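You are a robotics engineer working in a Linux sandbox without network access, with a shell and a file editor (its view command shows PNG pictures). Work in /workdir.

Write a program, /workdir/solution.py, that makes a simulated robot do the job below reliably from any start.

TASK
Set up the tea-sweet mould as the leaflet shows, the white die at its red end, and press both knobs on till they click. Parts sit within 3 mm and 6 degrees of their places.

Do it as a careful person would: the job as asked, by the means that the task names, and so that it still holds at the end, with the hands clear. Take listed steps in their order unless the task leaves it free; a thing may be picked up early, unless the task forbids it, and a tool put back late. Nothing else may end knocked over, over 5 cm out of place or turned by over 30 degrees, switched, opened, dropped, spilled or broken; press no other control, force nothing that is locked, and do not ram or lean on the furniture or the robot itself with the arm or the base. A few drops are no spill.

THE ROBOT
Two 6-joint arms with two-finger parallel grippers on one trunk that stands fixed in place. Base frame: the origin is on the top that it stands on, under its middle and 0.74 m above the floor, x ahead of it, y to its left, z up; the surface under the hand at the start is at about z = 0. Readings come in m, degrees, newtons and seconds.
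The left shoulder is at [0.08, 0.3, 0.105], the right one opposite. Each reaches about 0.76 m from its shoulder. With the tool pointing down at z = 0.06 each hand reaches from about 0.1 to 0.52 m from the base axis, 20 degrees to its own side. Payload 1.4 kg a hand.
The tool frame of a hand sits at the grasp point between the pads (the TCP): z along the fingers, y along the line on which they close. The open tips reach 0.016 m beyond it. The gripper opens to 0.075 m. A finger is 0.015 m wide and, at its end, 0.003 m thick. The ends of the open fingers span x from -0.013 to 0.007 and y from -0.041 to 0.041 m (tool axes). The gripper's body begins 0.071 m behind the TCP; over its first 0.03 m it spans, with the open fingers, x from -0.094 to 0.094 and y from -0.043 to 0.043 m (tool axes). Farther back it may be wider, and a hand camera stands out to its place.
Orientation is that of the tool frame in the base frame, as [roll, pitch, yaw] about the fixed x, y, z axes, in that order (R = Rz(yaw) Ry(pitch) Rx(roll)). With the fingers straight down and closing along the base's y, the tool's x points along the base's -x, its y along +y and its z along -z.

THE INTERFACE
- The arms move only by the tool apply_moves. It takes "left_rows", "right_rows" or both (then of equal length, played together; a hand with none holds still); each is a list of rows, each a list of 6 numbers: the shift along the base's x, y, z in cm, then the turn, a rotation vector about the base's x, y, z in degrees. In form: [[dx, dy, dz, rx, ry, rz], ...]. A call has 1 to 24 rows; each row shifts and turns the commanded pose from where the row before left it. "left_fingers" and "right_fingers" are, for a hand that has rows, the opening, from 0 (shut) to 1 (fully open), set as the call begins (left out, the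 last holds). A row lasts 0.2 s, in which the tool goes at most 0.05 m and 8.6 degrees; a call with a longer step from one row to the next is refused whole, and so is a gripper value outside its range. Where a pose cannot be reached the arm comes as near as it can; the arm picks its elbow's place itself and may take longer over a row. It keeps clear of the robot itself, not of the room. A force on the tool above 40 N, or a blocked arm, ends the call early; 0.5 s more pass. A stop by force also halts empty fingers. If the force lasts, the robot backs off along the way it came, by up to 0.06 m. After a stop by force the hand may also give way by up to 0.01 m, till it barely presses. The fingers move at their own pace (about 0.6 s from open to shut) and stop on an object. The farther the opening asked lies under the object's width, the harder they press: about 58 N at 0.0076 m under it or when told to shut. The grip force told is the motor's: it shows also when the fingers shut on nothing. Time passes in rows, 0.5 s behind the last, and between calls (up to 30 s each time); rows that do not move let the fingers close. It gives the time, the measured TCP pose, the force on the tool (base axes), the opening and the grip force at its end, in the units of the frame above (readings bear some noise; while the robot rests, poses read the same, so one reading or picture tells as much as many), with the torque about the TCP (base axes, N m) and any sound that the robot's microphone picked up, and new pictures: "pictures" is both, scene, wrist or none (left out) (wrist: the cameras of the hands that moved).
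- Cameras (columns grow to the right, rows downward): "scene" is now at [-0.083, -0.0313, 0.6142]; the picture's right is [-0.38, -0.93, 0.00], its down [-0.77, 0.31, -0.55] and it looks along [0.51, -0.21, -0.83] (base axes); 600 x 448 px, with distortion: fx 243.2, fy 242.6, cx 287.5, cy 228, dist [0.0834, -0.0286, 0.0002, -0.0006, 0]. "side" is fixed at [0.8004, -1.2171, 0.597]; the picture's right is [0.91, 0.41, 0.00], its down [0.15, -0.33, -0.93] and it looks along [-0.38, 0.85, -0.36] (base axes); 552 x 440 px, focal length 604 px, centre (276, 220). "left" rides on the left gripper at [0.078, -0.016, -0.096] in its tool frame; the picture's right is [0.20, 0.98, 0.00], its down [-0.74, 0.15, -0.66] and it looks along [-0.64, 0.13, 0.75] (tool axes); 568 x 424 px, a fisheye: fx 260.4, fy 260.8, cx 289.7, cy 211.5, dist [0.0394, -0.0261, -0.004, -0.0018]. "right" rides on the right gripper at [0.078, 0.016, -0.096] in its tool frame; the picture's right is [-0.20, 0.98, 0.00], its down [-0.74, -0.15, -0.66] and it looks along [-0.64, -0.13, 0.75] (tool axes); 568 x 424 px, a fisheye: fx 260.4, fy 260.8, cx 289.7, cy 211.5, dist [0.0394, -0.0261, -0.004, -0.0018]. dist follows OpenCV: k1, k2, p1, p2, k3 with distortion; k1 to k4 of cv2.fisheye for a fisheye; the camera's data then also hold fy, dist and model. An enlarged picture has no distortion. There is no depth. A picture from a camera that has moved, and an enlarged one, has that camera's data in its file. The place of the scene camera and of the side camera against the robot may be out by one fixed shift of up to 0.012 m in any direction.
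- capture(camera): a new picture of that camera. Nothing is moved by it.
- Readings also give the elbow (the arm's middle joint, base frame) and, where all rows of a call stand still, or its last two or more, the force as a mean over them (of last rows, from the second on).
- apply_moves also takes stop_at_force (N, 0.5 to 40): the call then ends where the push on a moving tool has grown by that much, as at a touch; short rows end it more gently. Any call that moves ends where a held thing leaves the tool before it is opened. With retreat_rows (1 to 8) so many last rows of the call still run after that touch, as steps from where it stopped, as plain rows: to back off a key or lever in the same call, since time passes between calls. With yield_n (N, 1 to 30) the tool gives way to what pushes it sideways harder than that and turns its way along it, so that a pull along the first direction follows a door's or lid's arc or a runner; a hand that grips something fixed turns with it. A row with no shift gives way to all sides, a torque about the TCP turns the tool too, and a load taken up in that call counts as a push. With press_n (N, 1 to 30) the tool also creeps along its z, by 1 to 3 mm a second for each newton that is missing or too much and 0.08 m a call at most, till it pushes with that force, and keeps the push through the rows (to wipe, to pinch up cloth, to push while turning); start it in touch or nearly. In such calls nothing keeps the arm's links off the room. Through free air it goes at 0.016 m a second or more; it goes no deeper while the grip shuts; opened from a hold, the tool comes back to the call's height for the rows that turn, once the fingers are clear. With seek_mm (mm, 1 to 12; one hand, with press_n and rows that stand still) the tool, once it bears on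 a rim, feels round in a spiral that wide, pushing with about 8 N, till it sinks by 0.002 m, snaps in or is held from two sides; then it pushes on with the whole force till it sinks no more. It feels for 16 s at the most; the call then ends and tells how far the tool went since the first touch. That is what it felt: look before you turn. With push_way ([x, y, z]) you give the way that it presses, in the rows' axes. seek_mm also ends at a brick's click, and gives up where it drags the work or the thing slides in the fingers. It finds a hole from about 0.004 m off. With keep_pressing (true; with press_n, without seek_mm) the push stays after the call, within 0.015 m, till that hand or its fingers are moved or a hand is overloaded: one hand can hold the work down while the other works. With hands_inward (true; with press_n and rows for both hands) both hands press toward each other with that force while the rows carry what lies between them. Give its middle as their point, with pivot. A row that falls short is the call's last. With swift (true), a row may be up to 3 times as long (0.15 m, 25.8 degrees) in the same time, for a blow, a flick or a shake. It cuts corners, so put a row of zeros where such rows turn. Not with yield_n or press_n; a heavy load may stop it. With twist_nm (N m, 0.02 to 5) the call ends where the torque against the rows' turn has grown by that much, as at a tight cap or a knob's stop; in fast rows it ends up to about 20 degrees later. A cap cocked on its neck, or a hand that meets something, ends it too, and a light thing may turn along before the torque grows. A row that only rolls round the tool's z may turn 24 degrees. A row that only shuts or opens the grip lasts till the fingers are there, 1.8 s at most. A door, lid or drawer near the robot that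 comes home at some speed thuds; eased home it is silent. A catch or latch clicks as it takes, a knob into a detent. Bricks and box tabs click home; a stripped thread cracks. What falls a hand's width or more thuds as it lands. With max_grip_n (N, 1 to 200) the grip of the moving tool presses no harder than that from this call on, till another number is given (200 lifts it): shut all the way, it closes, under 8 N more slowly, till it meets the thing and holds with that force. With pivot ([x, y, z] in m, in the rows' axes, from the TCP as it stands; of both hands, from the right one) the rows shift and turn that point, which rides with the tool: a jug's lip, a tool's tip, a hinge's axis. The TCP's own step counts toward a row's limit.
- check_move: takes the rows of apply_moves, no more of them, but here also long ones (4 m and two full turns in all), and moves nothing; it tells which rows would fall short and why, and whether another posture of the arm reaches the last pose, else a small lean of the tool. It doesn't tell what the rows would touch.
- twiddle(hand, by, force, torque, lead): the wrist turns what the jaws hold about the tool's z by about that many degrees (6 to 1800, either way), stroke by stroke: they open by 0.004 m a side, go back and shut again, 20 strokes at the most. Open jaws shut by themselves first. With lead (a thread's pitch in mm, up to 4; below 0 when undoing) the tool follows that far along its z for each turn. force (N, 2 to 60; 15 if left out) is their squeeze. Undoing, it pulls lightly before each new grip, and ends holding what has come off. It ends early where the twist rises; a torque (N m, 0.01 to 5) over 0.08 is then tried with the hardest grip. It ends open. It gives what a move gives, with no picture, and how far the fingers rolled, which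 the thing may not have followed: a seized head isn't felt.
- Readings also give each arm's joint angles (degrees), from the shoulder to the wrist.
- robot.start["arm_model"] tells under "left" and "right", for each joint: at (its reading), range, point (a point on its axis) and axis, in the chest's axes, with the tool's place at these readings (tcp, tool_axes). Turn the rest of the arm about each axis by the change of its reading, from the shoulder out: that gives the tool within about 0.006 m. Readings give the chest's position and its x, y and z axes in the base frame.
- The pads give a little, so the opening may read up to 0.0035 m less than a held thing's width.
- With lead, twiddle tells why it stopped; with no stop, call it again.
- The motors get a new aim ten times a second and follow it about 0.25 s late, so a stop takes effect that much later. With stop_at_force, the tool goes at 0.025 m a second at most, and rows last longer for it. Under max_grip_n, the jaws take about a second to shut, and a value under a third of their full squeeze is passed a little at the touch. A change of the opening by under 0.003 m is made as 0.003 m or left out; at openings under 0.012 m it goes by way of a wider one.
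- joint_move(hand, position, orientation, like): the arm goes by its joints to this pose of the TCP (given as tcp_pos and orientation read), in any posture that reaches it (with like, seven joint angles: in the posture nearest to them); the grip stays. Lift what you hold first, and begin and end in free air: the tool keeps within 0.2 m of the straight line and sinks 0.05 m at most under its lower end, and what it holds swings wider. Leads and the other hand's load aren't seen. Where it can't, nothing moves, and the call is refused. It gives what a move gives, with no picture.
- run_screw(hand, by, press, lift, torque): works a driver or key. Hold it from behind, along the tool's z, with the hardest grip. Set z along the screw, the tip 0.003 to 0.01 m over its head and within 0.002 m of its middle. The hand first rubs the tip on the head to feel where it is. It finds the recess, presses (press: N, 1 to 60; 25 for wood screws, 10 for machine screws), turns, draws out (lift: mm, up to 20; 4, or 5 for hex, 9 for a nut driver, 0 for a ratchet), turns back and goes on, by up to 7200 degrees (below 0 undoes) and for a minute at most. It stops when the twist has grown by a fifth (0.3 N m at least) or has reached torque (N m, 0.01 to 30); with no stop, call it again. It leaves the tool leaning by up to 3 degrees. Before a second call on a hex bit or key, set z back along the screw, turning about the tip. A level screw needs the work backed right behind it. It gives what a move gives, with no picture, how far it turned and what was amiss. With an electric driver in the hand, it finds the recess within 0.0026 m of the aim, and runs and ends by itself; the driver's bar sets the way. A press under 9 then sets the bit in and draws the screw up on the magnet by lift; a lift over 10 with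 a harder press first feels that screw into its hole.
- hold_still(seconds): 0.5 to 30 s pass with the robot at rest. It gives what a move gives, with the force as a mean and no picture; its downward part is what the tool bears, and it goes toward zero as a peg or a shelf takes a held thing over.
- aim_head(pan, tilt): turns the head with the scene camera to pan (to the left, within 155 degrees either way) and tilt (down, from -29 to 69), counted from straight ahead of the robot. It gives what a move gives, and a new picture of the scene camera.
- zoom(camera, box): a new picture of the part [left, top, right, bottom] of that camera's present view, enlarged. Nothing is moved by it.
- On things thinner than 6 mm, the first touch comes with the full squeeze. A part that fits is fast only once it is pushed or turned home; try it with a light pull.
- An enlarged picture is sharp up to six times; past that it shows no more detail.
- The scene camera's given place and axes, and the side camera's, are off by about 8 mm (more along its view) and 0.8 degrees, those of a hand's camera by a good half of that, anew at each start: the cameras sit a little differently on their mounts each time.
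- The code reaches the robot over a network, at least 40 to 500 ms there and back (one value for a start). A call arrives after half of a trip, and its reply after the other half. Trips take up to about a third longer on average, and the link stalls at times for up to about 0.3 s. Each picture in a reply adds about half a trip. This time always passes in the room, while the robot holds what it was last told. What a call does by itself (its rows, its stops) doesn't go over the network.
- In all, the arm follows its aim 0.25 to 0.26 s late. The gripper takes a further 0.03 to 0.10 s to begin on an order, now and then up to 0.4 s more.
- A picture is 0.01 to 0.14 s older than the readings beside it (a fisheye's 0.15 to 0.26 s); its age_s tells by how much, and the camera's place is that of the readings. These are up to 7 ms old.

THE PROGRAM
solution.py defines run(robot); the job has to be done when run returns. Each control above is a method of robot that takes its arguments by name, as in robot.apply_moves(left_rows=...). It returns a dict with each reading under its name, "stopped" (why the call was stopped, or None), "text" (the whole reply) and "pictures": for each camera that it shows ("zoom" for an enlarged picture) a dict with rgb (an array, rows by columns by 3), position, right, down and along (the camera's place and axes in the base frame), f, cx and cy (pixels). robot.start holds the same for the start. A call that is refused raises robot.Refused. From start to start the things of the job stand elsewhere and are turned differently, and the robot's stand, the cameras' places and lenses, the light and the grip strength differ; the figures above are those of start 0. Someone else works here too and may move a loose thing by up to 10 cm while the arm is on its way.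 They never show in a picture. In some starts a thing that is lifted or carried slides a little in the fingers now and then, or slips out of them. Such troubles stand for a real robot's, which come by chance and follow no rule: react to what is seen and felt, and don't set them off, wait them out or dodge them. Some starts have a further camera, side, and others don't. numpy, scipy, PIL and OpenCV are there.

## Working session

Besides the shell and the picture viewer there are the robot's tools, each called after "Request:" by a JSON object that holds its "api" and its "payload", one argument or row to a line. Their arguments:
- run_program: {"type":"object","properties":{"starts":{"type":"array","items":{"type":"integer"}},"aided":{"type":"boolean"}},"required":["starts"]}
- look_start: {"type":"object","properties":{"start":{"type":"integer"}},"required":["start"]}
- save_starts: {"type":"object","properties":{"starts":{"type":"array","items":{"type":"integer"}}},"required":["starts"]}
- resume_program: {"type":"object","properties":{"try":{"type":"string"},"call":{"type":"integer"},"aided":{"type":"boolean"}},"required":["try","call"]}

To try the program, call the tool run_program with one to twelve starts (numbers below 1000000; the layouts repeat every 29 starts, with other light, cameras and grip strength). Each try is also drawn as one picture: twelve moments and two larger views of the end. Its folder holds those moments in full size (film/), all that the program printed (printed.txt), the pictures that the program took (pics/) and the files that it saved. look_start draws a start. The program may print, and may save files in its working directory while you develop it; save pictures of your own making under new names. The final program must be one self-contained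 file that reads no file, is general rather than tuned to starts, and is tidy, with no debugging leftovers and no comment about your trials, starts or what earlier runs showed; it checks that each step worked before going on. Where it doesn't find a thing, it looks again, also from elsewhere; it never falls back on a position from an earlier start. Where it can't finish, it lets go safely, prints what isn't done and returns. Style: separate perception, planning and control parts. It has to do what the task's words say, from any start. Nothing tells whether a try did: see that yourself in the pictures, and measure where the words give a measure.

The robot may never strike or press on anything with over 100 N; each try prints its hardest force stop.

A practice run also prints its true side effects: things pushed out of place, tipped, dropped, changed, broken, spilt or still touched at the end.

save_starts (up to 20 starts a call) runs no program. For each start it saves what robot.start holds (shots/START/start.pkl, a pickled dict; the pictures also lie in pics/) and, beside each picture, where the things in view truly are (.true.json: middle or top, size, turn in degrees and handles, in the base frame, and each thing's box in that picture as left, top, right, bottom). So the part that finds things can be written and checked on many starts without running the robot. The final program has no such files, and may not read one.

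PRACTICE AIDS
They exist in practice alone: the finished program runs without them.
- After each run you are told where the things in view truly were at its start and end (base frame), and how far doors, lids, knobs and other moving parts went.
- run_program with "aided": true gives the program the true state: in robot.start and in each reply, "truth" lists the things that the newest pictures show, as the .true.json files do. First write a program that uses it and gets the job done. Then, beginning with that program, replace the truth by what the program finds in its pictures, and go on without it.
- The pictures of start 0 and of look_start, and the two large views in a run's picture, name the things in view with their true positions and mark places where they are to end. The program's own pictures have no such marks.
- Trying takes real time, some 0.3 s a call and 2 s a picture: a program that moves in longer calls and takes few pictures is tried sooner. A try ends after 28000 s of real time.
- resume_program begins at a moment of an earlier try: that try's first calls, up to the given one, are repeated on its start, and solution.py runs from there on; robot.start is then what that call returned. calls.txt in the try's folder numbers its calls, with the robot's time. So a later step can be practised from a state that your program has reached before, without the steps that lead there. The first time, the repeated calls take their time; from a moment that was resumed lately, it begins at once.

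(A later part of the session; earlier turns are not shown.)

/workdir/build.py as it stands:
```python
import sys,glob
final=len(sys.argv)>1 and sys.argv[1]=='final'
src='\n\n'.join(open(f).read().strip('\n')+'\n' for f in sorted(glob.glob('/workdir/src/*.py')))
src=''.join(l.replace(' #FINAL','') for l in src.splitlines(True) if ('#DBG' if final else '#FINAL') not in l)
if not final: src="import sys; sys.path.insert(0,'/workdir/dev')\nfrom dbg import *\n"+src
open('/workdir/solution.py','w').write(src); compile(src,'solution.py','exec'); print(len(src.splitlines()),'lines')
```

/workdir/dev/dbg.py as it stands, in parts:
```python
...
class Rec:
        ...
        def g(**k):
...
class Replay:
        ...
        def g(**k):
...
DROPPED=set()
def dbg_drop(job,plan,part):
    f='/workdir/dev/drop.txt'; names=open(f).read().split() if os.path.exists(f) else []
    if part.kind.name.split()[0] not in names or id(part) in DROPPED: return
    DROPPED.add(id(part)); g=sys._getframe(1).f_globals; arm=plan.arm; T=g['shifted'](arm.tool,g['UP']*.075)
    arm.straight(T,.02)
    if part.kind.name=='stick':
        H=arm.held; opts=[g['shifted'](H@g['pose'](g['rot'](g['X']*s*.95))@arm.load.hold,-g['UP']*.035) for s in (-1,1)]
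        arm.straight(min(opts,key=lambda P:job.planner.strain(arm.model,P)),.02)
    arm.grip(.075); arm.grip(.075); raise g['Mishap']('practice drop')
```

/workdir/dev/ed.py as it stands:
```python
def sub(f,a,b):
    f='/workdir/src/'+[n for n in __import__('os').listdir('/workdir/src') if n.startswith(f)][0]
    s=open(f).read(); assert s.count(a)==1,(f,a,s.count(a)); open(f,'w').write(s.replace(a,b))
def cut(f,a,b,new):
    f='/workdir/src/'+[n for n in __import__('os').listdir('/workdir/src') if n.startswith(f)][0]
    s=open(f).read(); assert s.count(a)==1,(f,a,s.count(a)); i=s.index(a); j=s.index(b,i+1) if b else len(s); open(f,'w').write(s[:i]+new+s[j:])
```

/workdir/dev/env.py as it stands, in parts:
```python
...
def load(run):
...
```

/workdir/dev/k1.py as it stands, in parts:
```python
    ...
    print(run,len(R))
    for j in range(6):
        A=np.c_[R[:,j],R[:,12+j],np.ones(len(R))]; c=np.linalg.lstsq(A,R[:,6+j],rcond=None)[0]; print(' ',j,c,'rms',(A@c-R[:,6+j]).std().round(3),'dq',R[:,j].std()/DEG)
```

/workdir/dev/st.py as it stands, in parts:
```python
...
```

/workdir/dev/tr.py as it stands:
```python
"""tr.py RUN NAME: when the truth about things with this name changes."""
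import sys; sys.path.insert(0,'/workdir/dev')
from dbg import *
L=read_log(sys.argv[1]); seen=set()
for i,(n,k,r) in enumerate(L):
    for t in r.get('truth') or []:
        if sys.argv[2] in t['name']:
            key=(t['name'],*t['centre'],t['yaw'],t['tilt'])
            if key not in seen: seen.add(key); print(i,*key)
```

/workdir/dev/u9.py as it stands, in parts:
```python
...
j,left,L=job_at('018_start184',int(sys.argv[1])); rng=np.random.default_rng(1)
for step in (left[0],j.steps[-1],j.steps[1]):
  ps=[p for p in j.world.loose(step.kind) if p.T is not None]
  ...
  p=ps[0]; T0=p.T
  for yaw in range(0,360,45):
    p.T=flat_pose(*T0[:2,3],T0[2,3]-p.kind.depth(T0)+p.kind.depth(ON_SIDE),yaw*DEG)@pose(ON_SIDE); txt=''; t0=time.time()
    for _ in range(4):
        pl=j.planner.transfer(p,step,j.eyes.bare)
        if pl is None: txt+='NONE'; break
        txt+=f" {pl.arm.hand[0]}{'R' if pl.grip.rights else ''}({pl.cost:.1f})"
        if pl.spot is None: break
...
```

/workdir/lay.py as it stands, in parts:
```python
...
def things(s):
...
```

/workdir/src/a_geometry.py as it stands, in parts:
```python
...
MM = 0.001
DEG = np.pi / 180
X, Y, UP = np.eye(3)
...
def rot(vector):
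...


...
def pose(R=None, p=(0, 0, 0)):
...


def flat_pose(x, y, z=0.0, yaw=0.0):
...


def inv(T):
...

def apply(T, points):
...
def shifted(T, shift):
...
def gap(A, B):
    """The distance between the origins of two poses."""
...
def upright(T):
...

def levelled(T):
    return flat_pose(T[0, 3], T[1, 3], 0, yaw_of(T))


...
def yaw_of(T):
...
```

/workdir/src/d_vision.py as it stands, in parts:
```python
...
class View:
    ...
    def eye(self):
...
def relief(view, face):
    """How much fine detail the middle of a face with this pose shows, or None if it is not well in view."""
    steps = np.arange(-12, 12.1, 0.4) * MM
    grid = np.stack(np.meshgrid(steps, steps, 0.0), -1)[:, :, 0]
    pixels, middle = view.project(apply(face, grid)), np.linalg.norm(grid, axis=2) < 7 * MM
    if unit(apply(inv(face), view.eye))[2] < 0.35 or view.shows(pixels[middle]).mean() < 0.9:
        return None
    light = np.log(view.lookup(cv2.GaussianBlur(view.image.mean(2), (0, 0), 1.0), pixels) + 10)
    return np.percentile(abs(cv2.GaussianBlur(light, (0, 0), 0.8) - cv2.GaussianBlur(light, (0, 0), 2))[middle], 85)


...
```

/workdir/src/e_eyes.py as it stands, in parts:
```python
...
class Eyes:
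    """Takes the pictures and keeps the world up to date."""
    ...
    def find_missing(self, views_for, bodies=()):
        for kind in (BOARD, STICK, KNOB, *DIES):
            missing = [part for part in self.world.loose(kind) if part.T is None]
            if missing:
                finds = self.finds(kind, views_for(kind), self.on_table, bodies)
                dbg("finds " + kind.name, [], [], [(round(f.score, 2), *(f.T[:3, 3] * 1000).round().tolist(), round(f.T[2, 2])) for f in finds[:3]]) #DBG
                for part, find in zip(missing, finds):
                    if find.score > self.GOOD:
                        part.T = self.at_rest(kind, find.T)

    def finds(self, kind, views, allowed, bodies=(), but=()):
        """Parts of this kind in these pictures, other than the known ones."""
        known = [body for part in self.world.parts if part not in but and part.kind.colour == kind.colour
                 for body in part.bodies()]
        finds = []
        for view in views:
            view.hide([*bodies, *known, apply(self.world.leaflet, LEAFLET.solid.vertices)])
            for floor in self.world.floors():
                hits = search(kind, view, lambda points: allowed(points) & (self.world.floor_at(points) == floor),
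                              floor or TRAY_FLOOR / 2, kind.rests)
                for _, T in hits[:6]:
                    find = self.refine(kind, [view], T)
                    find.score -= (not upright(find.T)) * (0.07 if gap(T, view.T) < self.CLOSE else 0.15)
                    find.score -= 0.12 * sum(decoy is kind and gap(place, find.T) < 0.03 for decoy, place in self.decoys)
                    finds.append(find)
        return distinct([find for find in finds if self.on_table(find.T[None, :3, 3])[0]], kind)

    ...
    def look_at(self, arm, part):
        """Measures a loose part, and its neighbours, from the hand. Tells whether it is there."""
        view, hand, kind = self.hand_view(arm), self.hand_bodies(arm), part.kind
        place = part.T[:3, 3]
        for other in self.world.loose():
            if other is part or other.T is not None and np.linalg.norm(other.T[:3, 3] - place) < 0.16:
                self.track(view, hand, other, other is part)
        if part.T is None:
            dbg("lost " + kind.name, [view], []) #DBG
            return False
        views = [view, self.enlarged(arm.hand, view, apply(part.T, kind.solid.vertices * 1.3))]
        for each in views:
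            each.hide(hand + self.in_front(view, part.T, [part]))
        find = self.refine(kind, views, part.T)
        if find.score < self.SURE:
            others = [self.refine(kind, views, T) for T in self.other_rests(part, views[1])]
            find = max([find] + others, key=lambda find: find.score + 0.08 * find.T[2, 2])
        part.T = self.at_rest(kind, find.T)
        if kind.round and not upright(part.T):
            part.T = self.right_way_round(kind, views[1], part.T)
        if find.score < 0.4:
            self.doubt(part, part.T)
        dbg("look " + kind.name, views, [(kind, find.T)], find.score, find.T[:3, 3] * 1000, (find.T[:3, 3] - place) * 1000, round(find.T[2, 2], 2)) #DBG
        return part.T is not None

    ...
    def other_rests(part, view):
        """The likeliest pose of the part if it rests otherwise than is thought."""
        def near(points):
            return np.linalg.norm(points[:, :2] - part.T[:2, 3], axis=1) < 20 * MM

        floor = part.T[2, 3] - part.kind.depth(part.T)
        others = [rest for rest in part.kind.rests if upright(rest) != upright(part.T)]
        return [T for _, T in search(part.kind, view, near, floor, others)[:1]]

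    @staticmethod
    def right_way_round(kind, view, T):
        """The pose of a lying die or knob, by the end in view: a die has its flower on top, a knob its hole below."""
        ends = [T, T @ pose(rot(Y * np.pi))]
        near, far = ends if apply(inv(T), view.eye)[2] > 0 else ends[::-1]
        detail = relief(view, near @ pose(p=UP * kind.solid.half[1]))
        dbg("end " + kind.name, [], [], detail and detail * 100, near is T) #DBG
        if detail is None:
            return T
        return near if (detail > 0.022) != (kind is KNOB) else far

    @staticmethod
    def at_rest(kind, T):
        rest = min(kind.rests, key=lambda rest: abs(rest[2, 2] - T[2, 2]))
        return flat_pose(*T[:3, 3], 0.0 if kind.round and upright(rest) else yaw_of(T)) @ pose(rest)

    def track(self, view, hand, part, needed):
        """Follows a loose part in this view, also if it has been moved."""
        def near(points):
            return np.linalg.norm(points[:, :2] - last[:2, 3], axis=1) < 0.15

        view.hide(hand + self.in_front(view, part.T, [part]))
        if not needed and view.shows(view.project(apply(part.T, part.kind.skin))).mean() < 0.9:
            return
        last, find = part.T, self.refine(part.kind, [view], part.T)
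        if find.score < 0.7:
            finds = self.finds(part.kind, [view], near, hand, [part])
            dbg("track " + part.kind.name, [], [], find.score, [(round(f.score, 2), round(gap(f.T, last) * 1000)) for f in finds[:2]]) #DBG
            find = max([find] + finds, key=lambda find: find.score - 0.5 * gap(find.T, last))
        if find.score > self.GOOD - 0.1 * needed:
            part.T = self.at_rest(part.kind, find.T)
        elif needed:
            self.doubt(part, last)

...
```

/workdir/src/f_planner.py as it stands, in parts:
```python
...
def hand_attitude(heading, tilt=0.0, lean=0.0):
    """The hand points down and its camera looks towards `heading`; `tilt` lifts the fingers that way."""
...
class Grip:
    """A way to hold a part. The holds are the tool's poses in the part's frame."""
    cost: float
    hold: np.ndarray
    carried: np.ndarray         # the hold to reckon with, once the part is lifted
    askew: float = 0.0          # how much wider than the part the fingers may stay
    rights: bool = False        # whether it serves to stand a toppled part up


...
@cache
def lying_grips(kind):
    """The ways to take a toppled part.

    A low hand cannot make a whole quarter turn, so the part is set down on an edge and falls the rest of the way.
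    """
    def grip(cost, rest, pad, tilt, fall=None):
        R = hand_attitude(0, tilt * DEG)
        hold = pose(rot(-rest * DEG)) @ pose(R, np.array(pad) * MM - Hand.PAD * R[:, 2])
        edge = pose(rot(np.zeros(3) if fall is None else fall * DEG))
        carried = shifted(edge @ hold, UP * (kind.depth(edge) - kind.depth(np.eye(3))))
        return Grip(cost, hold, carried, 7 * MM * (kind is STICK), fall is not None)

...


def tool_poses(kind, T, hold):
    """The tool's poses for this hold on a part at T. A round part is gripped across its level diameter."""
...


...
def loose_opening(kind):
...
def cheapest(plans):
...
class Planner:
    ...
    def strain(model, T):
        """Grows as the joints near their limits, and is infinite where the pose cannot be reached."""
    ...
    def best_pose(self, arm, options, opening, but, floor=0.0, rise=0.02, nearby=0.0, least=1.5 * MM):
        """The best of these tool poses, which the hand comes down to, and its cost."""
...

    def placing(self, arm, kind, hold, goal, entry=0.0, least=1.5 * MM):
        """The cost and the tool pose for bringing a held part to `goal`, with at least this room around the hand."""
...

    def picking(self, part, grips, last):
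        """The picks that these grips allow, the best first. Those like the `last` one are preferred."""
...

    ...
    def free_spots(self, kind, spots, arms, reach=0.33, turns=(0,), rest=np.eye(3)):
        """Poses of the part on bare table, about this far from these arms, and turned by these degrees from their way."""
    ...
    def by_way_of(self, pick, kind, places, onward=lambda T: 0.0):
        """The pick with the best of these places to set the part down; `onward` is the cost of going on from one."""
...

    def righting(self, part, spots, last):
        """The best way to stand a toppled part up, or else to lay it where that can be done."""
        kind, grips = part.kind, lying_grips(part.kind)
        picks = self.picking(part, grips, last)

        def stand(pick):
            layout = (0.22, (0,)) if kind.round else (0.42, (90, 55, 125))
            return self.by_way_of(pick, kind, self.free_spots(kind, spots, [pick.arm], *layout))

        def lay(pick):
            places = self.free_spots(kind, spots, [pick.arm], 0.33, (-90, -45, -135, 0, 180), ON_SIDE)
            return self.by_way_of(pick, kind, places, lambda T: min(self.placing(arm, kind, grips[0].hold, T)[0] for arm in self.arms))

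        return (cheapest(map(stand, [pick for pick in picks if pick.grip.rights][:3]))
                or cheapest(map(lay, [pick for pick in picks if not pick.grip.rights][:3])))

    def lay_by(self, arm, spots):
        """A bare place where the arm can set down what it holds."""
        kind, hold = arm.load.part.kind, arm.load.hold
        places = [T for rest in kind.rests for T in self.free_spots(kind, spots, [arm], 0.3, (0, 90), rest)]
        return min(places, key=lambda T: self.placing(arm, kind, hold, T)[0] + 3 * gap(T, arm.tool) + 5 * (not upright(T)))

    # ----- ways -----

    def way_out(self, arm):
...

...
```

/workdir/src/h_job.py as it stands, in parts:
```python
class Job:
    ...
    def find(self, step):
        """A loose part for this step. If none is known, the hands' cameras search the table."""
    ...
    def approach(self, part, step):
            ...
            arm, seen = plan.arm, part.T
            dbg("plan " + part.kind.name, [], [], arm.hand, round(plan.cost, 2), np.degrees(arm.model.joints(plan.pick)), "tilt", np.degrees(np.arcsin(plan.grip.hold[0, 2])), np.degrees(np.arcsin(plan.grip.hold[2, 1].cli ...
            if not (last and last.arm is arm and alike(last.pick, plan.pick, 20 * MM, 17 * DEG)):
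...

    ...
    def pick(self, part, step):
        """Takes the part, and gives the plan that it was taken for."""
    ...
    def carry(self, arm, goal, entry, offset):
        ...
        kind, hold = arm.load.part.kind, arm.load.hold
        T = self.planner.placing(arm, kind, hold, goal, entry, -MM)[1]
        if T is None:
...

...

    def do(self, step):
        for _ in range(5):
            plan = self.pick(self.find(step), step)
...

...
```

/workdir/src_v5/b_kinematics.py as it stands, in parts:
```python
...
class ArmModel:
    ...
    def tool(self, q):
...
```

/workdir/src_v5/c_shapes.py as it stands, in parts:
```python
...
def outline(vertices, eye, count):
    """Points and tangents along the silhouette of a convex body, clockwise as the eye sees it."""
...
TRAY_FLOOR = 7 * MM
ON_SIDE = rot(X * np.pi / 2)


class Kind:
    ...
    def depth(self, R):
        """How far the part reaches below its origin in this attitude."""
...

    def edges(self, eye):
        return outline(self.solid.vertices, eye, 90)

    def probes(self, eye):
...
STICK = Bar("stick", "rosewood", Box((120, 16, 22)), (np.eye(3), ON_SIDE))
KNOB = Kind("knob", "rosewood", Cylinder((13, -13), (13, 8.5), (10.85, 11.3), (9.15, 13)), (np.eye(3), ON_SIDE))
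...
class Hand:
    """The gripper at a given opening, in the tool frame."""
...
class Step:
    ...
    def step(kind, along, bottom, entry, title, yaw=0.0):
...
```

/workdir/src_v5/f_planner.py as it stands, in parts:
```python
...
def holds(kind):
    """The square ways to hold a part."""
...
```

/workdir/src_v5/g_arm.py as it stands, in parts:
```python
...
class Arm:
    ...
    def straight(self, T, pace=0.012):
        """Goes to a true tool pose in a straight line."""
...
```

```bash
cd /workdir && ls runs/019_start205/dbg | grep "look_knob\|look_pink" | tr '\n' ' '; D=runs/019_start205/dbg; python - <<'E'
import cv2,numpy as np,glob
D='/workdir/runs/019_start205/dbg/'
F=[f for f in sorted(glob.glob(D+'*look_knob*'))[-2:]]+[D+'335_look_pink_die.jpg',D+'342_look_pink_die.jpg',D+'346_look_pink_die.jpg',D+'574_inspect_knob.jpg']
ims=[cv2.resize(np.pad(cv2.imread(f)[:,600:],((0,200),(0,0),(0,0)))[:600,:600],(400,400)) for f in F]
cv2.imwrite('/workdir/v/m.png',np.vstack([np.hstack(ims[:3]),np.hstack(ims[3:])]))
E
python dev/tr.py 019_start205 knob | cut -c1-60;python dev/tr.py 019_start205 die | awk '$NF>20'; grep "look knob" runs/019_start205/dbg.txt
```

```text
308_look_pink_die.jpg 313_look_pink_die.jpg 335_look_pink_die.jpg 342_look_pink_die.jpg 346_look_pink_die.jpg 361_look_pink_die.jpg 365_look_pink_die.jpg 539_look_knob.jpg 543_look_knob.jpg 563_look_knob.jpg 567_look_knob.jpg 0 wooden knob 0.248 -0.421 0.02 -86.0 0
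0 wooden knob 0.252 -0.485 0.02 -86.0 0
56 wooden knob 0.251 -0.485 0.02 -86.0 0
58 wooden knob 0.252 -0.485 0.02 -87.0 0
60 wooden knob 0.252 -0.485 0.02 -87.0 1
61 wooden knob 0.251 -0.485 0.02 -87.0 0
546 wooden knob 0.247 -0.421 0.02 -86.0 0
547 wooden knob 0.246 -0.421 0.091 -86.0 1
548 wooden knob 0.279 -0.45 0.02 -176.0 180
570 wooden knob 0.28 -0.451 0.021 -176.0 180
571 wooden knob 0.277 0.0 0.118 -151.0 179
572 wooden knob 0.279 0.004 0.114 -151.0 180
575 wooden knob 0.279 0.009 0.091 -151.0 178
578 wooden knob 0.279 0.007 0.09 -151.0 176
581 wooden knob 0.28 0.007 0.09 -151.0 175
585 wooden knob 0.28 0.007 0.09 -151.0 176
586 wooden knob 0.281 0.008 0.093 -151.0 174
587 wooden knob 0.281 0.007 0.09 -151.0 176
589 wooden knob 0.281 0.007 0.092 -151.0 174
590 wooden knob 0.283 0.011 0.09 -151.0 176
592 wooden knob 0.281 0.006 0.092 -151.0 174
593 wooden knob 0.281 0.009 0.09 -151.0 176
595 wooden knob 0.281 0.009 0.092 -151.0 174
596 wooden knob 0.283 0.008 0.09 -151.0 176
598 wooden knob 0.282 0.007 0.091 -151.0 174
599 wooden knob 0.282 0.007 0.09 -151.0 174
602 wooden knob 0.281 0.007 0.09 -151.0 175
605 wooden knob 0.28 0.006 0.09 -151.0 176
608 wooden knob 0.284 0.013 0.089 -151.0 175
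609 wooden knob 0.284 0.013 0.089 -151.0 176
610 wooden knob 0.28 0.008 0.092 -151.0 174
611 wooden knob 0.279 0.008 0.09 -151.0 176
613 wooden knob 0.281 0.009 0.091 -151.0 174
614 wooden knob 0.282 0.007 0.09 -151.0 176
616 wooden knob 0.281 0.008 0.092 -151.0 174
618 wooden knob 0.28 0.008 0.133 -151.0 175
620 wooden knob 0.303 0.042 0.173 -151.0 175
621 wooden knob 0.303 0.042 0.171 -151.0 175
622 wooden knob 0.318 0.066 0.199 -151.0 167
623 wooden knob 0.318 0.066 0.198 -151.0 168
624 wooden knob 0.315 0.063 0.216 -152.0 165
625 wooden knob 0.314 0.062 0.216 -152.0 165
626 wooden knob 0.311 0.058 0.237 -152.0 162
627 wooden knob 0.311 0.058 0.234 -152.0 163
628 wooden knob 0.307 0.052 0.255 -152.0 160
629 wooden knob 0.308 0.053 0.249 -152.0 160
630 wooden knob 0.304 0.048 0.272 -153.0 157
632 wooden knob 0.297 0.042 0.289 -153.0 155
633 wooden knob 0.297 0.042 0.287 -153.0 155
634 wooden knob 0.292 0.037 0.304 -153.0 153
636 wooden knob 0.286 0.03 0.32 -154.0 150
638 wooden knob 0.281 0.025 0.333 -155.0 148
639 wooden knob 0.281 0.025 0.332 -155.0 148
640 wooden knob 0.276 0.02 0.344 -155.0 147
641 wooden knob 0.276 0.019 0.345 -155.0 147
642 wooden knob 0.271 0.014 0.356 -156.0 145
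643 wooden knob 0.271 0.014 0.355 -156.0 145
644 wooden knob 0.268 0.009 0.362 -157.0 143
645 wooden knob 0.267 0.009 0.362 -157.0 143
318 pink flower die 0.265 0.154 0.021 -176.0 90
349 pink flower die 0.266 0.154 0.021 -175.0 90
350 pink flower die 0.287 0.254 0.125 64.0 43
[539 1137s] look knob: 0.91 [ 247.32 -425.61   19.79] [ 1.25 -0.89  0.15] 1.0
[543 1145s] look knob: 0.9 [ 247.17 -426.13   19.99] [-0.15 -0.52  0.2 ] 1.0
[563 1176s] look knob: 0.76 [ 284.08 -449.62   20.28] [2.04 6.65 0.32] 1.0
[567 1184s] look knob: 0.71 [ 284.55 -450.16   20.46] [ 0.47 -0.54  0.18] 1.0
```

View /workdir/v/m.png

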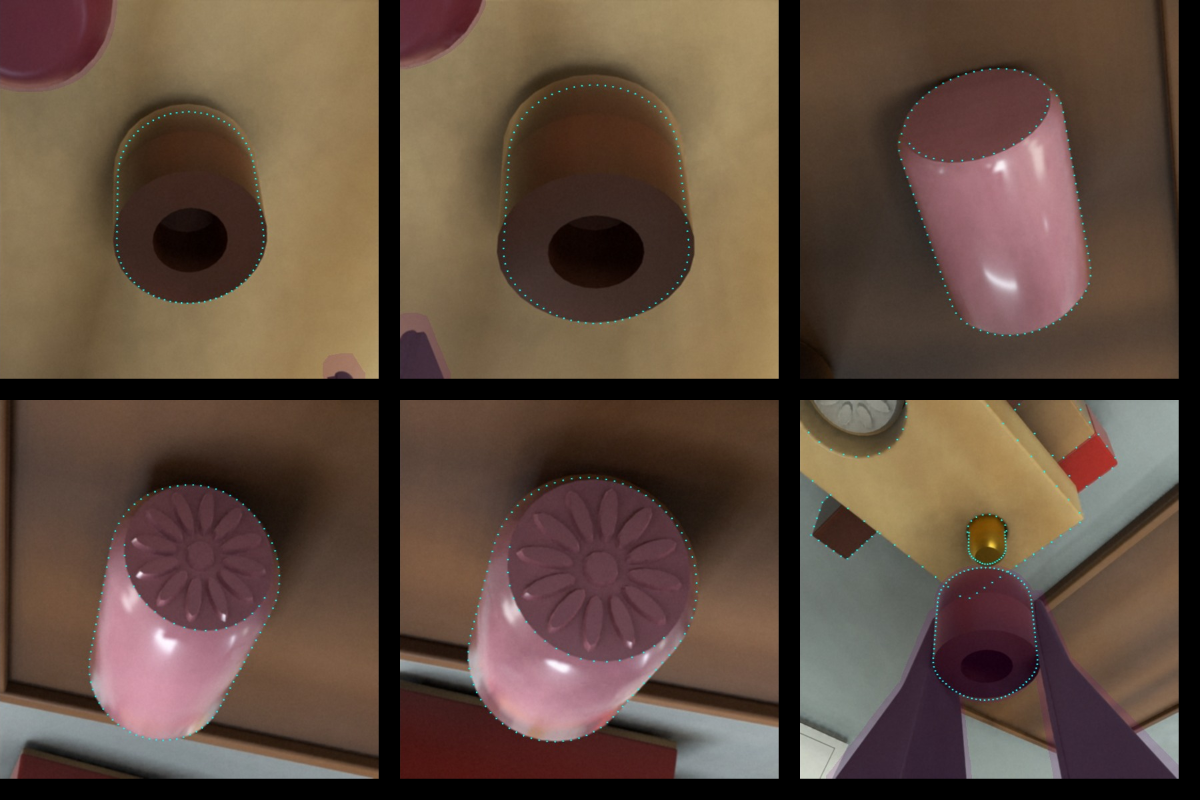

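```bash
cd /workdir/dev && python - <<'E'
from ed import *
sub('d_','pixels) + 10)','pixels) + 60)')
sub('a_','def levelled(T):','''def lying(T):
    return abs(T[2, 2]) < 0.5


def levelled(T):''')
sub('e_','(not upright(find.T)) *','lying(find.T) *')
sub('e_','upright(rest) != upright(part.T)','lying(rest) != lying(part.T)')
sub('e_','find.score + 0.08 * find.T[2, 2])','find.score - 0.08 * lying(find.T))')
cut('e_','        part.T = self.at_rest(kind, find.T)\n        if kind.round and not','        if find.score < 0.4','''        part.T = self.at_rest(kind, self.right_way_round(kind, views[1], find.T) if kind.round else find.T)
''')
cut('e_','    def right_way_round','    def track(','''    def right_way_round(kind, view, T):
        """The pose of a die or knob, by the end in view: a die has its flower on top, a knob its hole below."""
        ends = [T, T @ pose(rot(Y * np.pi))]
        near, far = ends if apply(inv(T), view.eye)[2] > 0 else ends[::-1]
        detail = relief(view, near @ pose(p=UP * kind.solid.half[1]))
        dbg("end " + kind.name, [], [], detail and float(detail * 100), near is T, round(T[2, 2])) #DBG
        if detail is None:
            return T
        return near if (detail < 0.018 if kind is KNOB else detail > 0.009) else far

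    @staticmethod
    def at_rest(kind, T):
        """The pose made square with the table."""
        if lying(T):
            return flat_pose(*T[:3, 3], np.arctan2(T[0, 2], -T[1, 2])) @ pose(ON_SIDE)
        if kind.round:
            return pose(rot(X * np.pi * (not upright(T))), T[:3, 3])
        return flat_pose(*T[:3, 3], yaw_of(T))

''')
cut('f_','@cache\ndef lying_grips','def tool_poses','''def turning_grip(kind, cost, axis, start, turn, pad, tilt):
    """A grip on a part that has toppled by `start` degrees about a level axis, to turn it by `turn` degrees.

    A low hand cannot make a whole quarter turn, so the part is set down on an edge and falls the rest of the way.
    """
    R, end = hand_attitude(0, tilt * DEG), round((start + turn) / 90) * 90
    before, on_edge, after = (pose(rot(axis * angle * DEG)) for angle in (start, start + turn, end))
    hold = inv(before) @ pose(R, np.array(pad) * MM - Hand.PAD * R[:, 2])
    carried = inv(after) @ shifted(on_edge, UP * (kind.depth(on_edge) - kind.depth(after))) @ hold
    return Grip(cost, hold, carried, 7 * MM * (kind is STICK), end == 0)


@cache
def lying_grips(kind):
    """The ways to take a part that lies on its side."""
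    if kind is STICK:
        return [turning_grip(kind, (tilt / 25) ** 2 + (place / 40) ** 2, X, side * 90, side * -65, (place, 0, 2 + tilt / 12), tilt)
                for side, place, tilt in itertools.product((-1, 1), (0, -40, 40), (0, 15, 30, 42))]
    near_top = (-0.35 * kind.solid.half[1] / MM, 0, 0)
    return ([turning_grip(kind, (44 - tilt) / 7, Y, -90, tilt + 39, near_top, tilt) for tilt in (44, 37)]
            + [turning_grip(kind, (tilt / 25 - 0.6) ** 2, Y, start, 0, (0, 0, 0), tilt)
               for start in (-90, 90) for tilt in (-30, -15, 0, 15, 30, 42)])


@cache
def inverted_grips(kind):
    """The ways to take a die or knob that stands on its head: to lay it down, or only to move it."""
    return ([turning_grip(kind, (44 - tilt) / 7, Y, -180, tilt + 30, (0, 0, 0), tilt) for tilt in (44, 37)]
            + [turning_grip(kind, 5 + (tilt / 25) ** 2, Y, -180, 0, (0, 0, 3), tilt) for tilt in (-30, -15, 0, 20)])


''')
cut('f_','    def righting(self','    # ----- ways -----','''    def righting(self, part, spots, last):
        """The best way to stand a toppled part up, or else to bring it a step nearer to that."""
        kind = part.kind
        picks = self.picking(part, lying_grips(kind) if lying(part.T) else inverted_grips(kind), last)

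        def plan(pick):
            if pick.grip.rights:
                layout = (0.22, (0,)) if kind.round else (0.42, (90, 55, 125))
                return self.by_way_of(pick, kind, self.free_spots(kind, spots, [pick.arm], *layout))
            rest = pick.grip.rest
            following = (lying_grips(kind) if lying(rest) else inverted_grips(kind))[0].hold
            places = self.free_spots(kind, spots, [pick.arm], 0.28, (-90, -45, -135, 0, 180) if lying(rest) else (0,), rest)
            return self.by_way_of(pick, kind, places, lambda T: min(self.placing(arm, kind, following, T)[0] for arm in self.arms))

        return (cheapest(map(plan, [pick for pick in picks if pick.grip.rights][:3]))
                or cheapest(map(plan, [pick for pick in picks if not pick.grip.rights][:3])))

    def lay_by(self, arm, spots):
        """A bare place where the arm can set down what it holds."""
        kind, hold = arm.load.part.kind, arm.load.hold
        places = [T for rest in kind.rests for T in self.free_spots(kind, spots, [arm], 0.3, (0, 90), rest)]
        return min(places, key=lambda T: self.placing(arm, kind, hold, T, lenient=True)[0] + 3 * gap(T, arm.tool) + 5 * lying(T))

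''')
cut('f_','    def placing(self','    def picking(','''    def placing(self, arm, kind, hold, goal, entry=0.0, lenient=False):
        """The cost and the tool pose for bringing a held part to `goal`. If `lenient`, the hand may brush things."""
        floor, least = (-15 * MM, -MM) if lenient else (0.0, 1.5 * MM)
        return self.best_pose(arm, tool_poses(kind, goal, hold), loose_opening(kind), None, floor, entry + 0.02, least=least)

''')
sub('h_','goal, entry, -MM)[1]','goal, entry, lenient=True)[1]')
sub('f_','''    rights: bool = False        # whether it serves to stand a toppled part up
''','''    rest: np.ndarray = None     # how a toppled part comes to rest when it is set down

    @property
    def rights(self):
        return upright(self.rest)
''')
sub('f_','7 * MM * (kind is STICK), end == 0)','7 * MM * (kind is STICK), Eyes.at_rest(kind, after)[:3, :3])')
sub('h_','plan.grip.hold[:3, 3] * 1000, plan.grip.rights,','plan.grip.hold[:3, 3] * 1000, plan.grip.rest is not None and round(plan.grip.rest[2, 2]),')
E
grep -n "at_rest" ../src/*.py | cut -c1-140
```

```text
../src/e_eyes.py:265:                        part.T = self.at_rest(kind, find.T)
../src/e_eyes.py:329:        part.T = self.at_rest(kind, self.right_way_round(kind, views[1], find.T) if kind.round else find.T)
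../src/e_eyes.py:357:    def at_rest(kind, T):
../src/e_eyes.py:379:            part.T = self.at_rest(part.kind, find.T)
../src/f_planner.py:87:    return Grip(cost, hold, carried, 7 * MM * (kind is STICK), Eyes.at_rest(kind, after)[:3, :3])
../src/h_job.py:181:        part.T = self.eyes.at_rest(part.kind, arm.held)
../src/h_job.py:289:            part.T = self.eyes.at_rest(step.kind, self.world.mould @ found)
```

```bash
cd /workdir/dev && python - <<'E'
from ed import *
cut('e_','    @staticmethod\n    def at_rest','    def track(','')
sub('c_','ON_SIDE = rot(X * np.pi / 2)\n','ON_SIDE, ON_HEAD = rot(X * np.pi / 2), rot(X * np.pi)\n')
sub('c_','''    def edges(self, eye):
        return outline(self.solid.vertices, eye, 90)
''','''    def at_rest(self, T):
        """The pose made square with the table."""
        if lying(T):
            return flat_pose(*T[:3, 3], np.arctan2(T[0, 2], -T[1, 2])) @ pose(ON_SIDE)
        if self.round:
            return pose(None if upright(T) else ON_HEAD, T[:3, 3])
        return flat_pose(*T[:3, 3], yaw_of(T))

    def edges(self, eye):
        return outline(self.solid.vertices, eye, 90)
''')
sub('e_','self.at_rest(kind, find.T)','kind.at_rest(find.T)')
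sub('e_','self.at_rest(kind, self.right','kind.at_rest(self.right')
sub('e_','self.at_rest(part.kind, find.T)','part.kind.at_rest(find.T)')
sub('h_','self.eyes.at_rest(part.kind, arm.held)','part.kind.at_rest(arm.held)')
sub('h_','self.eyes.at_rest(step.kind, self.world.mould @ found)','step.kind.at_rest(self.world.mould @ found)')
sub('f_','Eyes.at_rest(kind, after)[:3, :3])','(np.eye(3), ON_SIDE, ON_HEAD)[abs(end) // 90])')
sub('h_','''    def do(self, step):
        for _ in range(5):''','''    def do(self, step):
        for _ in range(6):''')
s=open('dbg.py').read()
s=s.replace("""    if part.kind.name=='stick':
""","""    if part.kind.round and 'topple' in names:
        H=arm.held; k=len(DROPPED); opts=[g['shifted'](g['pose'](g['rot'](arm.tool[:3,1]*s*.85)@arm.tool[:3,:3],arm.tool[:3,3]),-g['UP']*.01*(k%3)) for s in (-1,1)]
        arm.straight(min(opts,key=lambda P:job.planner.strain(arm.model,P)),.02)
    if part.kind.name=='stick':
""");open('dbg.py','w').write(s)
s=open('u9.py').read().replace("for yaw in range(0,360,45):","for yaw in (0,90,180,270,1):").replace("; txt=''; t0","\n    if yaw==1 and p.kind.round: p.T=T0@pose(ON_HEAD)\n    txt=''; t0").replace("'R' if pl.grip.rights","'R' if pl.grip.rest is not None and pl.grip.rights").replace("j.eyes.bare","spots").replace("for step in (","B=j.eyes.bare; spots=B[(B[:,0]>.09)&(abs(B[:,1]+.13)<.49)]\nfor step in (").replace("range(4)","range(6)");open('u9.py','w').write(s)
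E
cd .. && python build.py && python dev/u9.py 240;python dev/u9.py 70; python dev/z12.py >/dev/null; python - <<'E'
import pickle,numpy as np,cv2
rows,ims=pickle.load(open('v/relief.pkl','rb'))
s=np.arange(-12,12.1,.4); rr=np.hypot(*np.meshgrid(s,s))
for name in ['knob','white die','yellow die','green die','pink die','blue die','black die']:
    v=[np.percentile(abs(cv2.GaussianBlur(q,(0,0),.8)-cv2.GaussianBlur(q,(0,0),2))[rr<7],85)*100 for n,r,p in ims if n==name for q in [np.log(np.exp(p)+50)]]
    print(name,np.round(np.percentile(v,(0,10,50,90,100)),2))
E
```

```text
2198 lines
blue die [0.48 0.2 ] 0  l(1.9)>[0.31 0.29] rR(1.1)>[ 0.13 -0.47] r(1.5) 2s
blue die [0.48 0.2 ] 90  l(1.4)>[0.31 0.29] rR(1.1)>[ 0.13 -0.47] r(1.5) 2s
blue die [0.48 0.2 ] 180  lR(1.3)>[0.25 0.32] l(2.9) 1s
blue die [0.48 0.2 ] 270  l(0.4)>[ 0.16 -0.02] lR(0.7)>[0.25 0.32] l(2.9) 2s
blue die [0.48 0.2 ] 1  l(1.0)>[0.31 0.29] rR(1.1)>[ 0.13 -0.47] r(1.5) 3s
knob [ 0.27 -0.49] 0  r(2.9)>[ 0.2  -0.57] rR(2.2)>[ 0.16 -0.5 ] r(1.0) 2s
knob [ 0.27 -0.49] 90  r(2.9)>[ 0.2  -0.57] rR(2.2)>[ 0.16 -0.5 ] r(1.0) 2s
knob [ 0.27 -0.49] 180  rR(1.8)>[ 0.13 -0.47] r(1.1) 1s
knob [ 0.27 -0.49] 270  rR(0.7)>[ 0.13 -0.47] r(1.1) 1s
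knob [ 0.27 -0.49] 1  r(1.6)>[ 0.13 -0.54] rR(0.8)>[ 0.16 -0.48] r(1.1) 3s
stick [ 0.49 -0.44] 0  rR(0.9)>[ 0.42 -0.62] r(3.7)>[ 0.11 -0.57] r(2.2) 2s
stick [ 0.49 -0.44] 90  rR(2.4)>[ 0.42 -0.62] r(4.4) 1s
stick [ 0.49 -0.44] 180  rR(0.9)>[ 0.46 -0.58] r(4.5) 1s
stick [ 0.49 -0.44] 270  rR(2.3)>[0.18 0.18] l(2.9)>[ 0.13 -0.  ] r(2.2) 5s
stick [ 0.49 -0.44] 1  rR(0.9)>[ 0.42 -0.62] r(3.7)>[ 0.11 -0.57] r(2.2) 2s
knob [ 0.27 -0.49] 0  r(2.9)>[ 0.19 -0.58] rR(2.2)>[ 0.12 -0.51] r(1.0) 2s
knob [ 0.27 -0.49] 90  r(2.9)>[ 0.19 -0.58] rR(2.2)>[ 0.12 -0.51] r(1.0) 2s
knob [ 0.27 -0.49] 180  rR(1.8)>[ 0.09 -0.54] r(1.0) 1s
knob [ 0.27 -0.49] 270  rR(0.7)>[ 0.09 -0.54] r(1.0) 1s
knob [ 0.27 -0.49] 1  r(1.6)>[ 0.13 -0.54] rR(0.8)>[ 0.16 -0.48] r(1.0) 3s
stick [ 0.49 -0.44] 0  rR(0.9)>[ 0.42 -0.62] r(3.7)>[ 0.11 -0.57] r(2.2) 2s
stick [ 0.49 -0.44] 90  rR(2.4)>[ 0.42 -0.62] r(4.4) 1s
stick [ 0.49 -0.44] 180  rR(0.9)>[ 0.46 -0.58] r(4.5) 1s
stick [ 0.49 -0.44] 270  rR(2.3)>[0.18 0.18] l(2.9)>[ 0.13 -0.  ] r(2.2) 5s
stick [ 0.49 -0.44] 1  rR(0.9)>[ 0.42 -0.62] r(3.7)>[ 0.11 -0.57] r(2.2) 2s
knob [0.3  0.32 0.43 0.59 1.19]
white die [2.46 2.67 2.92 3.14 3.4 ]
yellow die [0.5  2.41 2.76 3.52 4.93]
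green die [2.2  3.05 4.06 7.24 9.12]
pink die [6.16 6.62 7.18 7.76 7.9 ]
blue die [ 2.8   2.9   4.63 15.37 17.84]
black die [ 6.87  8.23 10.66 13.44 26.1 ]
```

```bash
cd /workdir && echo "topple stick white yellow green pink blue black knob" > dev/drop.txt
```

```text
(no output)
```

Request:
{"api": "run_program", "payload": {
  "starts": [203,208,213],
  "aided": true
}}

```text
start 203: the program ran to its end; ended at 2626 s after 1299 calls; force stops 0; side effects: none; picture: runs/020_start203/film.png
truly, at the start (base frame, m): sweet mould base middle [0.27, -0.15, 0.038], turned -94.0 degrees; rest stick middle [0.519, -0.445, 0.011], turned -50.0 degrees; rest stick middle [0.339, -0.449, 0.018], turned 2.0 degrees; white flower die middle [0.337, 0.134, 0.027], turned -91.0 degrees; yellow flower die middle [0.276, 0.199, 0.027], turned -91.0 degrees; green flower die middle [0.467, 0.05, 0.02], turned -44.0 degrees; pink flower die middle [0.275, 0.135, 0.027], turned -91.0 degrees; blue flower die middle [0.4, 0.197, 0.027], turned -91.0 degrees; black flower die middle [0.338, 0.198, 0.027], turned -91.0 degrees; six-hole board middle [0.37, -0.143, 0.01], turned -90.0 degrees; wooden knob middle [0.273, -0.42, 0.02], turned -88.0 degrees; wooden knob middle [0.275, -0.484, 0.02], turned -88.0 degrees; fittings tray middle [0.329, -0.449, 0.006], turned -88.0 degrees; die tray middle [0.337, 0.166, 0.006], turned -91.0 degrees
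truly, at the end (base frame, m): sweet mould base middle [0.27, -0.15, 0.038], turned -94.0 degrees; rest stick middle [0.261, -0.285, 0.033], turned 86.0 degrees; rest stick middle [0.278, -0.015, 0.033], turned 86.0 degrees; white flower die middle [0.277, -0.045, 0.036], turned -34.0 degrees; yellow flower die middle [0.275, -0.087, 0.036], turned -22.0 degrees; green flower die middle [0.272, -0.129, 0.036], turned 126.0 degrees; pink flower die middle [0.27, -0.171, 0.036], turned 31.0 degrees; blue flower die middle [0.266, -0.212, 0.036], turned -33.0 degrees; black flower die middle [0.264, -0.255, 0.036], turned 15.0 degrees; six-hole board middle [0.271, -0.15, 0.054], turned -94.0 degrees; wooden knob middle [0.26, -0.309, 0.078], turned -62.0 degrees; wooden knob middle [0.281, 0.01, 0.078], turned -46.0 degrees; fittings tray middle [0.33, -0.45, 0.006], turned -88.0 degrees
Trouble: practice drop
Trouble: practice drop
Trouble: practice drop
Trouble: practice drop
Trouble: practice drop
Trouble: practice drop
Trouble: practice drop
Trouble: practice drop
Trouble: a stick cannot be made out under the board
Trouble: a stick cannot be made out under the board
Trouble: a stick cannot be made out under the board
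Trouble: a stick cannot be made out under the board
Trouble: a stick cannot be made out under the board
Trouble: a stick cannot be made out under the board
Trouble: a stick cannot be made out under the board
Trouble: a stick cannot be made out under the board
Trouble: a stick cannot be made out under the board
Trouble: a stick cannot be made out under the board
Trouble: a stick cannot be made out under the board
Trouble: a stick cannot be made out under the board
Trouble: a stick cannot be made out under the board
Trouble: a stick cannot be made out under the board
Trouble: a stick cannot be made out under the board
Trouble: a stick cannot be made out under the board
Trouble: practice drop
Trouble: practice drop
Trouble: the knob at the plain end does not go into its place
Trouble: the knob at the plain end does not go into its place
TRUTH stick 0.5, stick 1.5, six-hole 1.0, knob 1.4, knob 0.7, white 0.4, yellow 0.6, green 0.5, pink 1.5, blue 0.9, black 1.3
The mould is set up.

start 208: the program ran to its end; ended at 2995 s after 1286 calls; force stops 0; side effects: none; picture: runs/020_start208/film.png
truly, at the start (base frame, m): sweet mould base middle [0.277, -0.092, 0.038], turned -90.0 degrees; rest stick middle [0.486, -0.339, 0.011], turned 87.0 degrees; rest stick middle [0.313, -0.379, 0.018], turned 0.0 degrees; white flower die middle [0.359, 0.178, 0.027], turned -87.0 degrees; yellow flower die middle [0.294, 0.239, 0.027], turned -87.0 degrees; green flower die middle [0.421, 0.181, 0.027], turned -87.0 degrees; pink flower die middle [0.163, 0.092, 0.02], turned 110.0 degrees; blue flower die middle [0.418, 0.245, 0.027], turned -87.0 degrees; black flower die middle [0.356, 0.242, 0.027], turned -87.0 degrees; six-hole board middle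 [0.387, -0.07, 0.01], turned -87.0 degrees; wooden knob middle [0.234, -0.318, 0.02], turned 37.0 degrees; wooden knob middle [0.249, -0.411, 0.02], turned -90.0 degrees; die tray middle [0.358, 0.21, 0.006], turned -87.0 degrees; fittings tray middle [0.303, -0.379, 0.006], turned -90.0 degrees; tea-sweet mould leaflet middle [0.592, -0.08, 0.133], turned -86.0 degrees; eight-sided platter middle [0.582, -0.13, -0.173], turned -90.0 degrees
truly, at the end (base frame, m): sweet mould base middle [0.277, -0.092, 0.038], turned -90.0 degrees; rest stick middle [0.277, -0.227, 0.033], turned 91.0 degrees; rest stick middle [0.277, 0.043, 0.033], turned 90.0 degrees; white flower die middle [0.276, 0.012, 0.036], turned 100.0 degrees; yellow flower die middle [0.277, -0.03, 0.036], turned -36.0 degrees; green flower die middle [0.276, -0.071, 0.036], turned 26.0 degrees; pink flower die middle [0.277, -0.113, 0.036], turned -154.0 degrees; blue flower die middle [0.412, 0.249, 0.021], turned -90.0 degrees; black flower die middle [0.356, 0.242, 0.027], turned -87.0 degrees; six-hole board middle [0.387, -0.07, 0.01], turned -87.0 degrees; wooden knob middle [0.234, -0.318, 0.02], turned 37.0 degrees; wooden knob middle [0.249, -0.411, 0.02], turned -90.0 degrees; fittings tray middle [0.303, -0.379, 0.006], turned -90.0 degrees; die tray middle [0.358, 0.21, 0.006], turned -87.0 degrees
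Trouble: practice drop
Trouble: practice drop
Trouble: practice drop
Trouble: practice drop
Trouble: practice drop
Trouble: practice drop
Trouble: practice drop
Trouble: the blue die is not where it was
Trouble: the blue die is not where it was
Trouble: the blue die is not where it was
Trouble: the blue die is not where it was
Trouble: no blue die is to be found
Trouble: no blue die is to be found
Trouble: no blue die is to be found
TRUTH stick 0.0, stick 0.0, six-hole 120.5, knob 97.5, knob 171.4, white 1.4, yellow 1.0, green 1.0, pink 0.0, blue 426.2 tilt 90, black 446.1
Not done: blue die, black die, six-hole board, knob at the red end, knob at the plain end

start 213: the program ran to its end; ended at 4542 s after 2007 calls; force stops 0; side effects: none; picture: runs/020_start213/film.png
truly, at the start (base frame, m): sweet mould base middle [0.272, -0.134, 0.038], turned -94.0 degrees; rest stick middle [0.493, -0.438, 0.011], turned 155.0 degrees; rest stick middle [0.334, -0.448, 0.018], turned 8.0 degrees; white flower die middle [0.34, 0.128, 0.027], turned -90.0 degrees; yellow flower die middle [0.278, 0.192, 0.027], turned -90.0 degrees; green flower die middle [0.51, 0.136, 0.02], turned -130.0 degrees; pink flower die middle [0.278, 0.128, 0.027], turned -90.0 degrees; blue flower die middle [0.49, 0.203, 0.02], turned -1.0 degrees; black flower die middle [0.34, 0.192, 0.027], turned -90.0 degrees; six-hole board middle [0.394, -0.129, 0.01], turned -92.0 degrees; wooden knob middle [0.176, -0.333, 0.013], turned -14.0 degrees; wooden knob middle [0.274, -0.489, 0.02], turned -82.0 degrees; die tray middle [0.34, 0.16, 0.006], turned -90.0 degrees; fittings tray middle [0.324, -0.449, 0.006], turned -82.0 degrees; tea-sweet mould leaflet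 middle [0.596, -0.139, 0.133], turned -98.0 degrees
truly, at the end (base frame, m): sweet mould base middle [0.272, -0.134, 0.038], turned -94.0 degrees; rest stick middle [0.263, -0.269, 0.033], turned -94.0 degrees; rest stick middle [0.279, 0.001, 0.033], turned 86.0 degrees; white flower die middle [0.279, -0.029, 0.036], turned 100.0 degrees; yellow flower die middle [0.276, -0.071, 0.036], turned 107.0 degrees; green flower die middle [0.274, -0.113, 0.036], turned 100.0 degrees; pink flower die middle [0.271, -0.155, 0.036], turned -81.0 degrees; blue flower die middle [0.269, -0.197, 0.036], turned -129.0 degrees; black flower die middle [0.266, -0.239, 0.036], turned 33.0 degrees; six-hole board middle [0.272, -0.134, 0.054], turned -94.0 degrees; wooden knob middle [0.176, -0.314, 0.013], turned -38.0 degrees; wooden knob middle [0.282, 0.026, 0.078], turned -140.0 degrees; fittings tray middle [0.324, -0.449, 0.006], turned -82.0 degrees; die tray middle [0.34, 0.16, 0.006], turned -90.0 degrees
truly, parts that move: brown mailer right inner wall turns from 90 (shut) to 0 (open) degrees: 0 at the start, 0 to 0 on the way, 0 at the end; brown mailer right outer wall turns from 90 (shut) to 0 (open) degrees: -0 at the start, -0 to -0 on the way, -0 at the end; brown mailer right front ear turns from 90 (shut) to 0 (open) degrees: -0 at the start, -0 to -0 on the way, -0 at the end; brown mailer front wall turns from 90 (shut) to 0 (open) degrees: 0 at the start, 0 to 0 on the way, 0 at the end; brown mailer left outer wall turns from 90 (shut) to 0 (open) degrees: -0 at the start, -0 to -0 on the way, -0 at the end; brown mailer left front ear turns from 90 (shut) to 0 (open) degrees: -0 at the start, -0 to -0 on the way, -0 at the end
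Trouble: practice drop
Trouble: practice drop
Trouble: practice drop
Trouble: practice drop
Trouble: practice drop
Trouble: practice drop
Trouble: practice drop
Trouble: practice drop
Trouble: practice drop
Trouble: no hand can take the knob
Trouble: no hand can take the knob
Trouble: practice drop
Trouble: no hand can take the knob
Trouble: no knob is to be found
Trouble: no knob is to be found
Trouble: no knob is to be found
Trouble: no knob is to be found
Trouble: no knob is to be found
Trouble: no knob is to be found
Trouble: no knob is to be found
TRUTH stick 0.5, stick 2.4, six-hole 0.0, knob 108.5 tilt 90, knob 1.3, white 0.4, yellow 0.4, green 0.5, pink 0.5, blue 1.4, black 1.3
Not done: knob at the plain end
```

```bash
cd /workdir; cat runs/020_start*/dbg.txt | grep "] end " | awk '{k=$4; v=$(NF-2); if(v!="None") a[k" "($NF==0?"lying":"standing")]=a[k" "($NF==0?"lying":"standing")]" "v} END{for(k in a) print k": "a[k]}' | sort | python -c "
import sys
for l in sys.stdin:
    k,v=l.split(':'); v=sorted(map(float,v.split())); print(k,len(v),v if len(v)<30 else v[:6]+['..']+[x for x in v[6:-3] if .7<x<2.5]+['..']+v[-3:])"
for s in 203 208 213; do echo == $s; grep "checkpoint\|set down\|MISHAP\|slide" runs/020_start$s/dbg.txt | cut -c1-110 | awk '/checkpoint/{print o" | "$0; o=""; next} /set down/{o=o" S"; next} /MISHAP/{o=o" M"; next} {o=o" "$NF}'; done
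```

```text
black lying 6 [0.25, 3.25, 3.53, 4.17, 4.22, 5.84]
black standing 8 [4.17, 4.35, 4.45, 4.53, 7.39, 7.46, 11.76, 12.4]
blue lying 9 [1.91, 2.07, 4.24, 4.26, 4.32, 4.47, 4.5, 4.77, 5.41]
blue standing 10 [2.75, 2.8, 3.05, 3.2, 3.94, 4.26, 5.32, 5.61, 10.17, 15.83]
green lying 11 [1.91, 2.13, 2.15, 2.23, 2.36, 2.64, 4.08, 4.3, 4.37, 4.81, 5.11]
green standing 13 [2.31, 3.03, 3.17, 3.2, 3.21, 3.43, 3.65, 3.91, 4.37, 4.61, 4.9, 5.99, 8.57]
== 203
 M | [95 168s] checkpoint: 10
 M | [154 277s] checkpoint: 9
 M S S | [248 478s] checkpoint: 8
 M S | [326 635s] checkpoint: 7
 M S S | [424 858s] checkpoint: 6
 M S S | [526 1092s] checkpoint: 5
 M S | [602 1248s] checkpoint: 4
 M S | [694 1464s] checkpoint: 3
 M M M M M M M M M M M M M M M M | [942 1769s] checkpoint: 2
 M M S S | [1069 2044s] checkpoint: 1
 M S M S S S | [1296 2621s] checkpoint: 0
== 208
 M | [93 177s] checkpoint: 10
 M | [143 276s] checkpoint: 9
 M S | [225 468s] checkpoint: 8
 M S S | [315 668s] checkpoint: 7
 M S S | [407 875s] checkpoint: 6
 M S | [496 1090s] checkpoint: 5
== 213
 M | [93 166s] checkpoint: 10
 M | [146 263s] checkpoint: 9
 M S | [227 430s] checkpoint: 8
 M S S | [312 617s] checkpoint: 7
 M S | [390 794s] checkpoint: 6
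 M S S | [498 1057s] checkpoint: 5
 M S | [578 1230s] checkpoint: 4
 M S | [658 1412s] checkpoint: 3
 -0.16 -0.55 | [697 1494s] checkpoint: 2
 M M M M S S | [844 1778s] checkpoint: 1Traceback (most recent call last):
  File "<string>", line 4, in <module>
    k,v=l.split(':'); v=sorted(map(float,v.split())); print(k,len(v),v if len(v)<30 else v[:6]+['..']+[x for x in v[6:-3] if .7<x<2.5]+['..']+v[-3:])
    ^^^
ValueError: too many values to unpack (expected 2)
```

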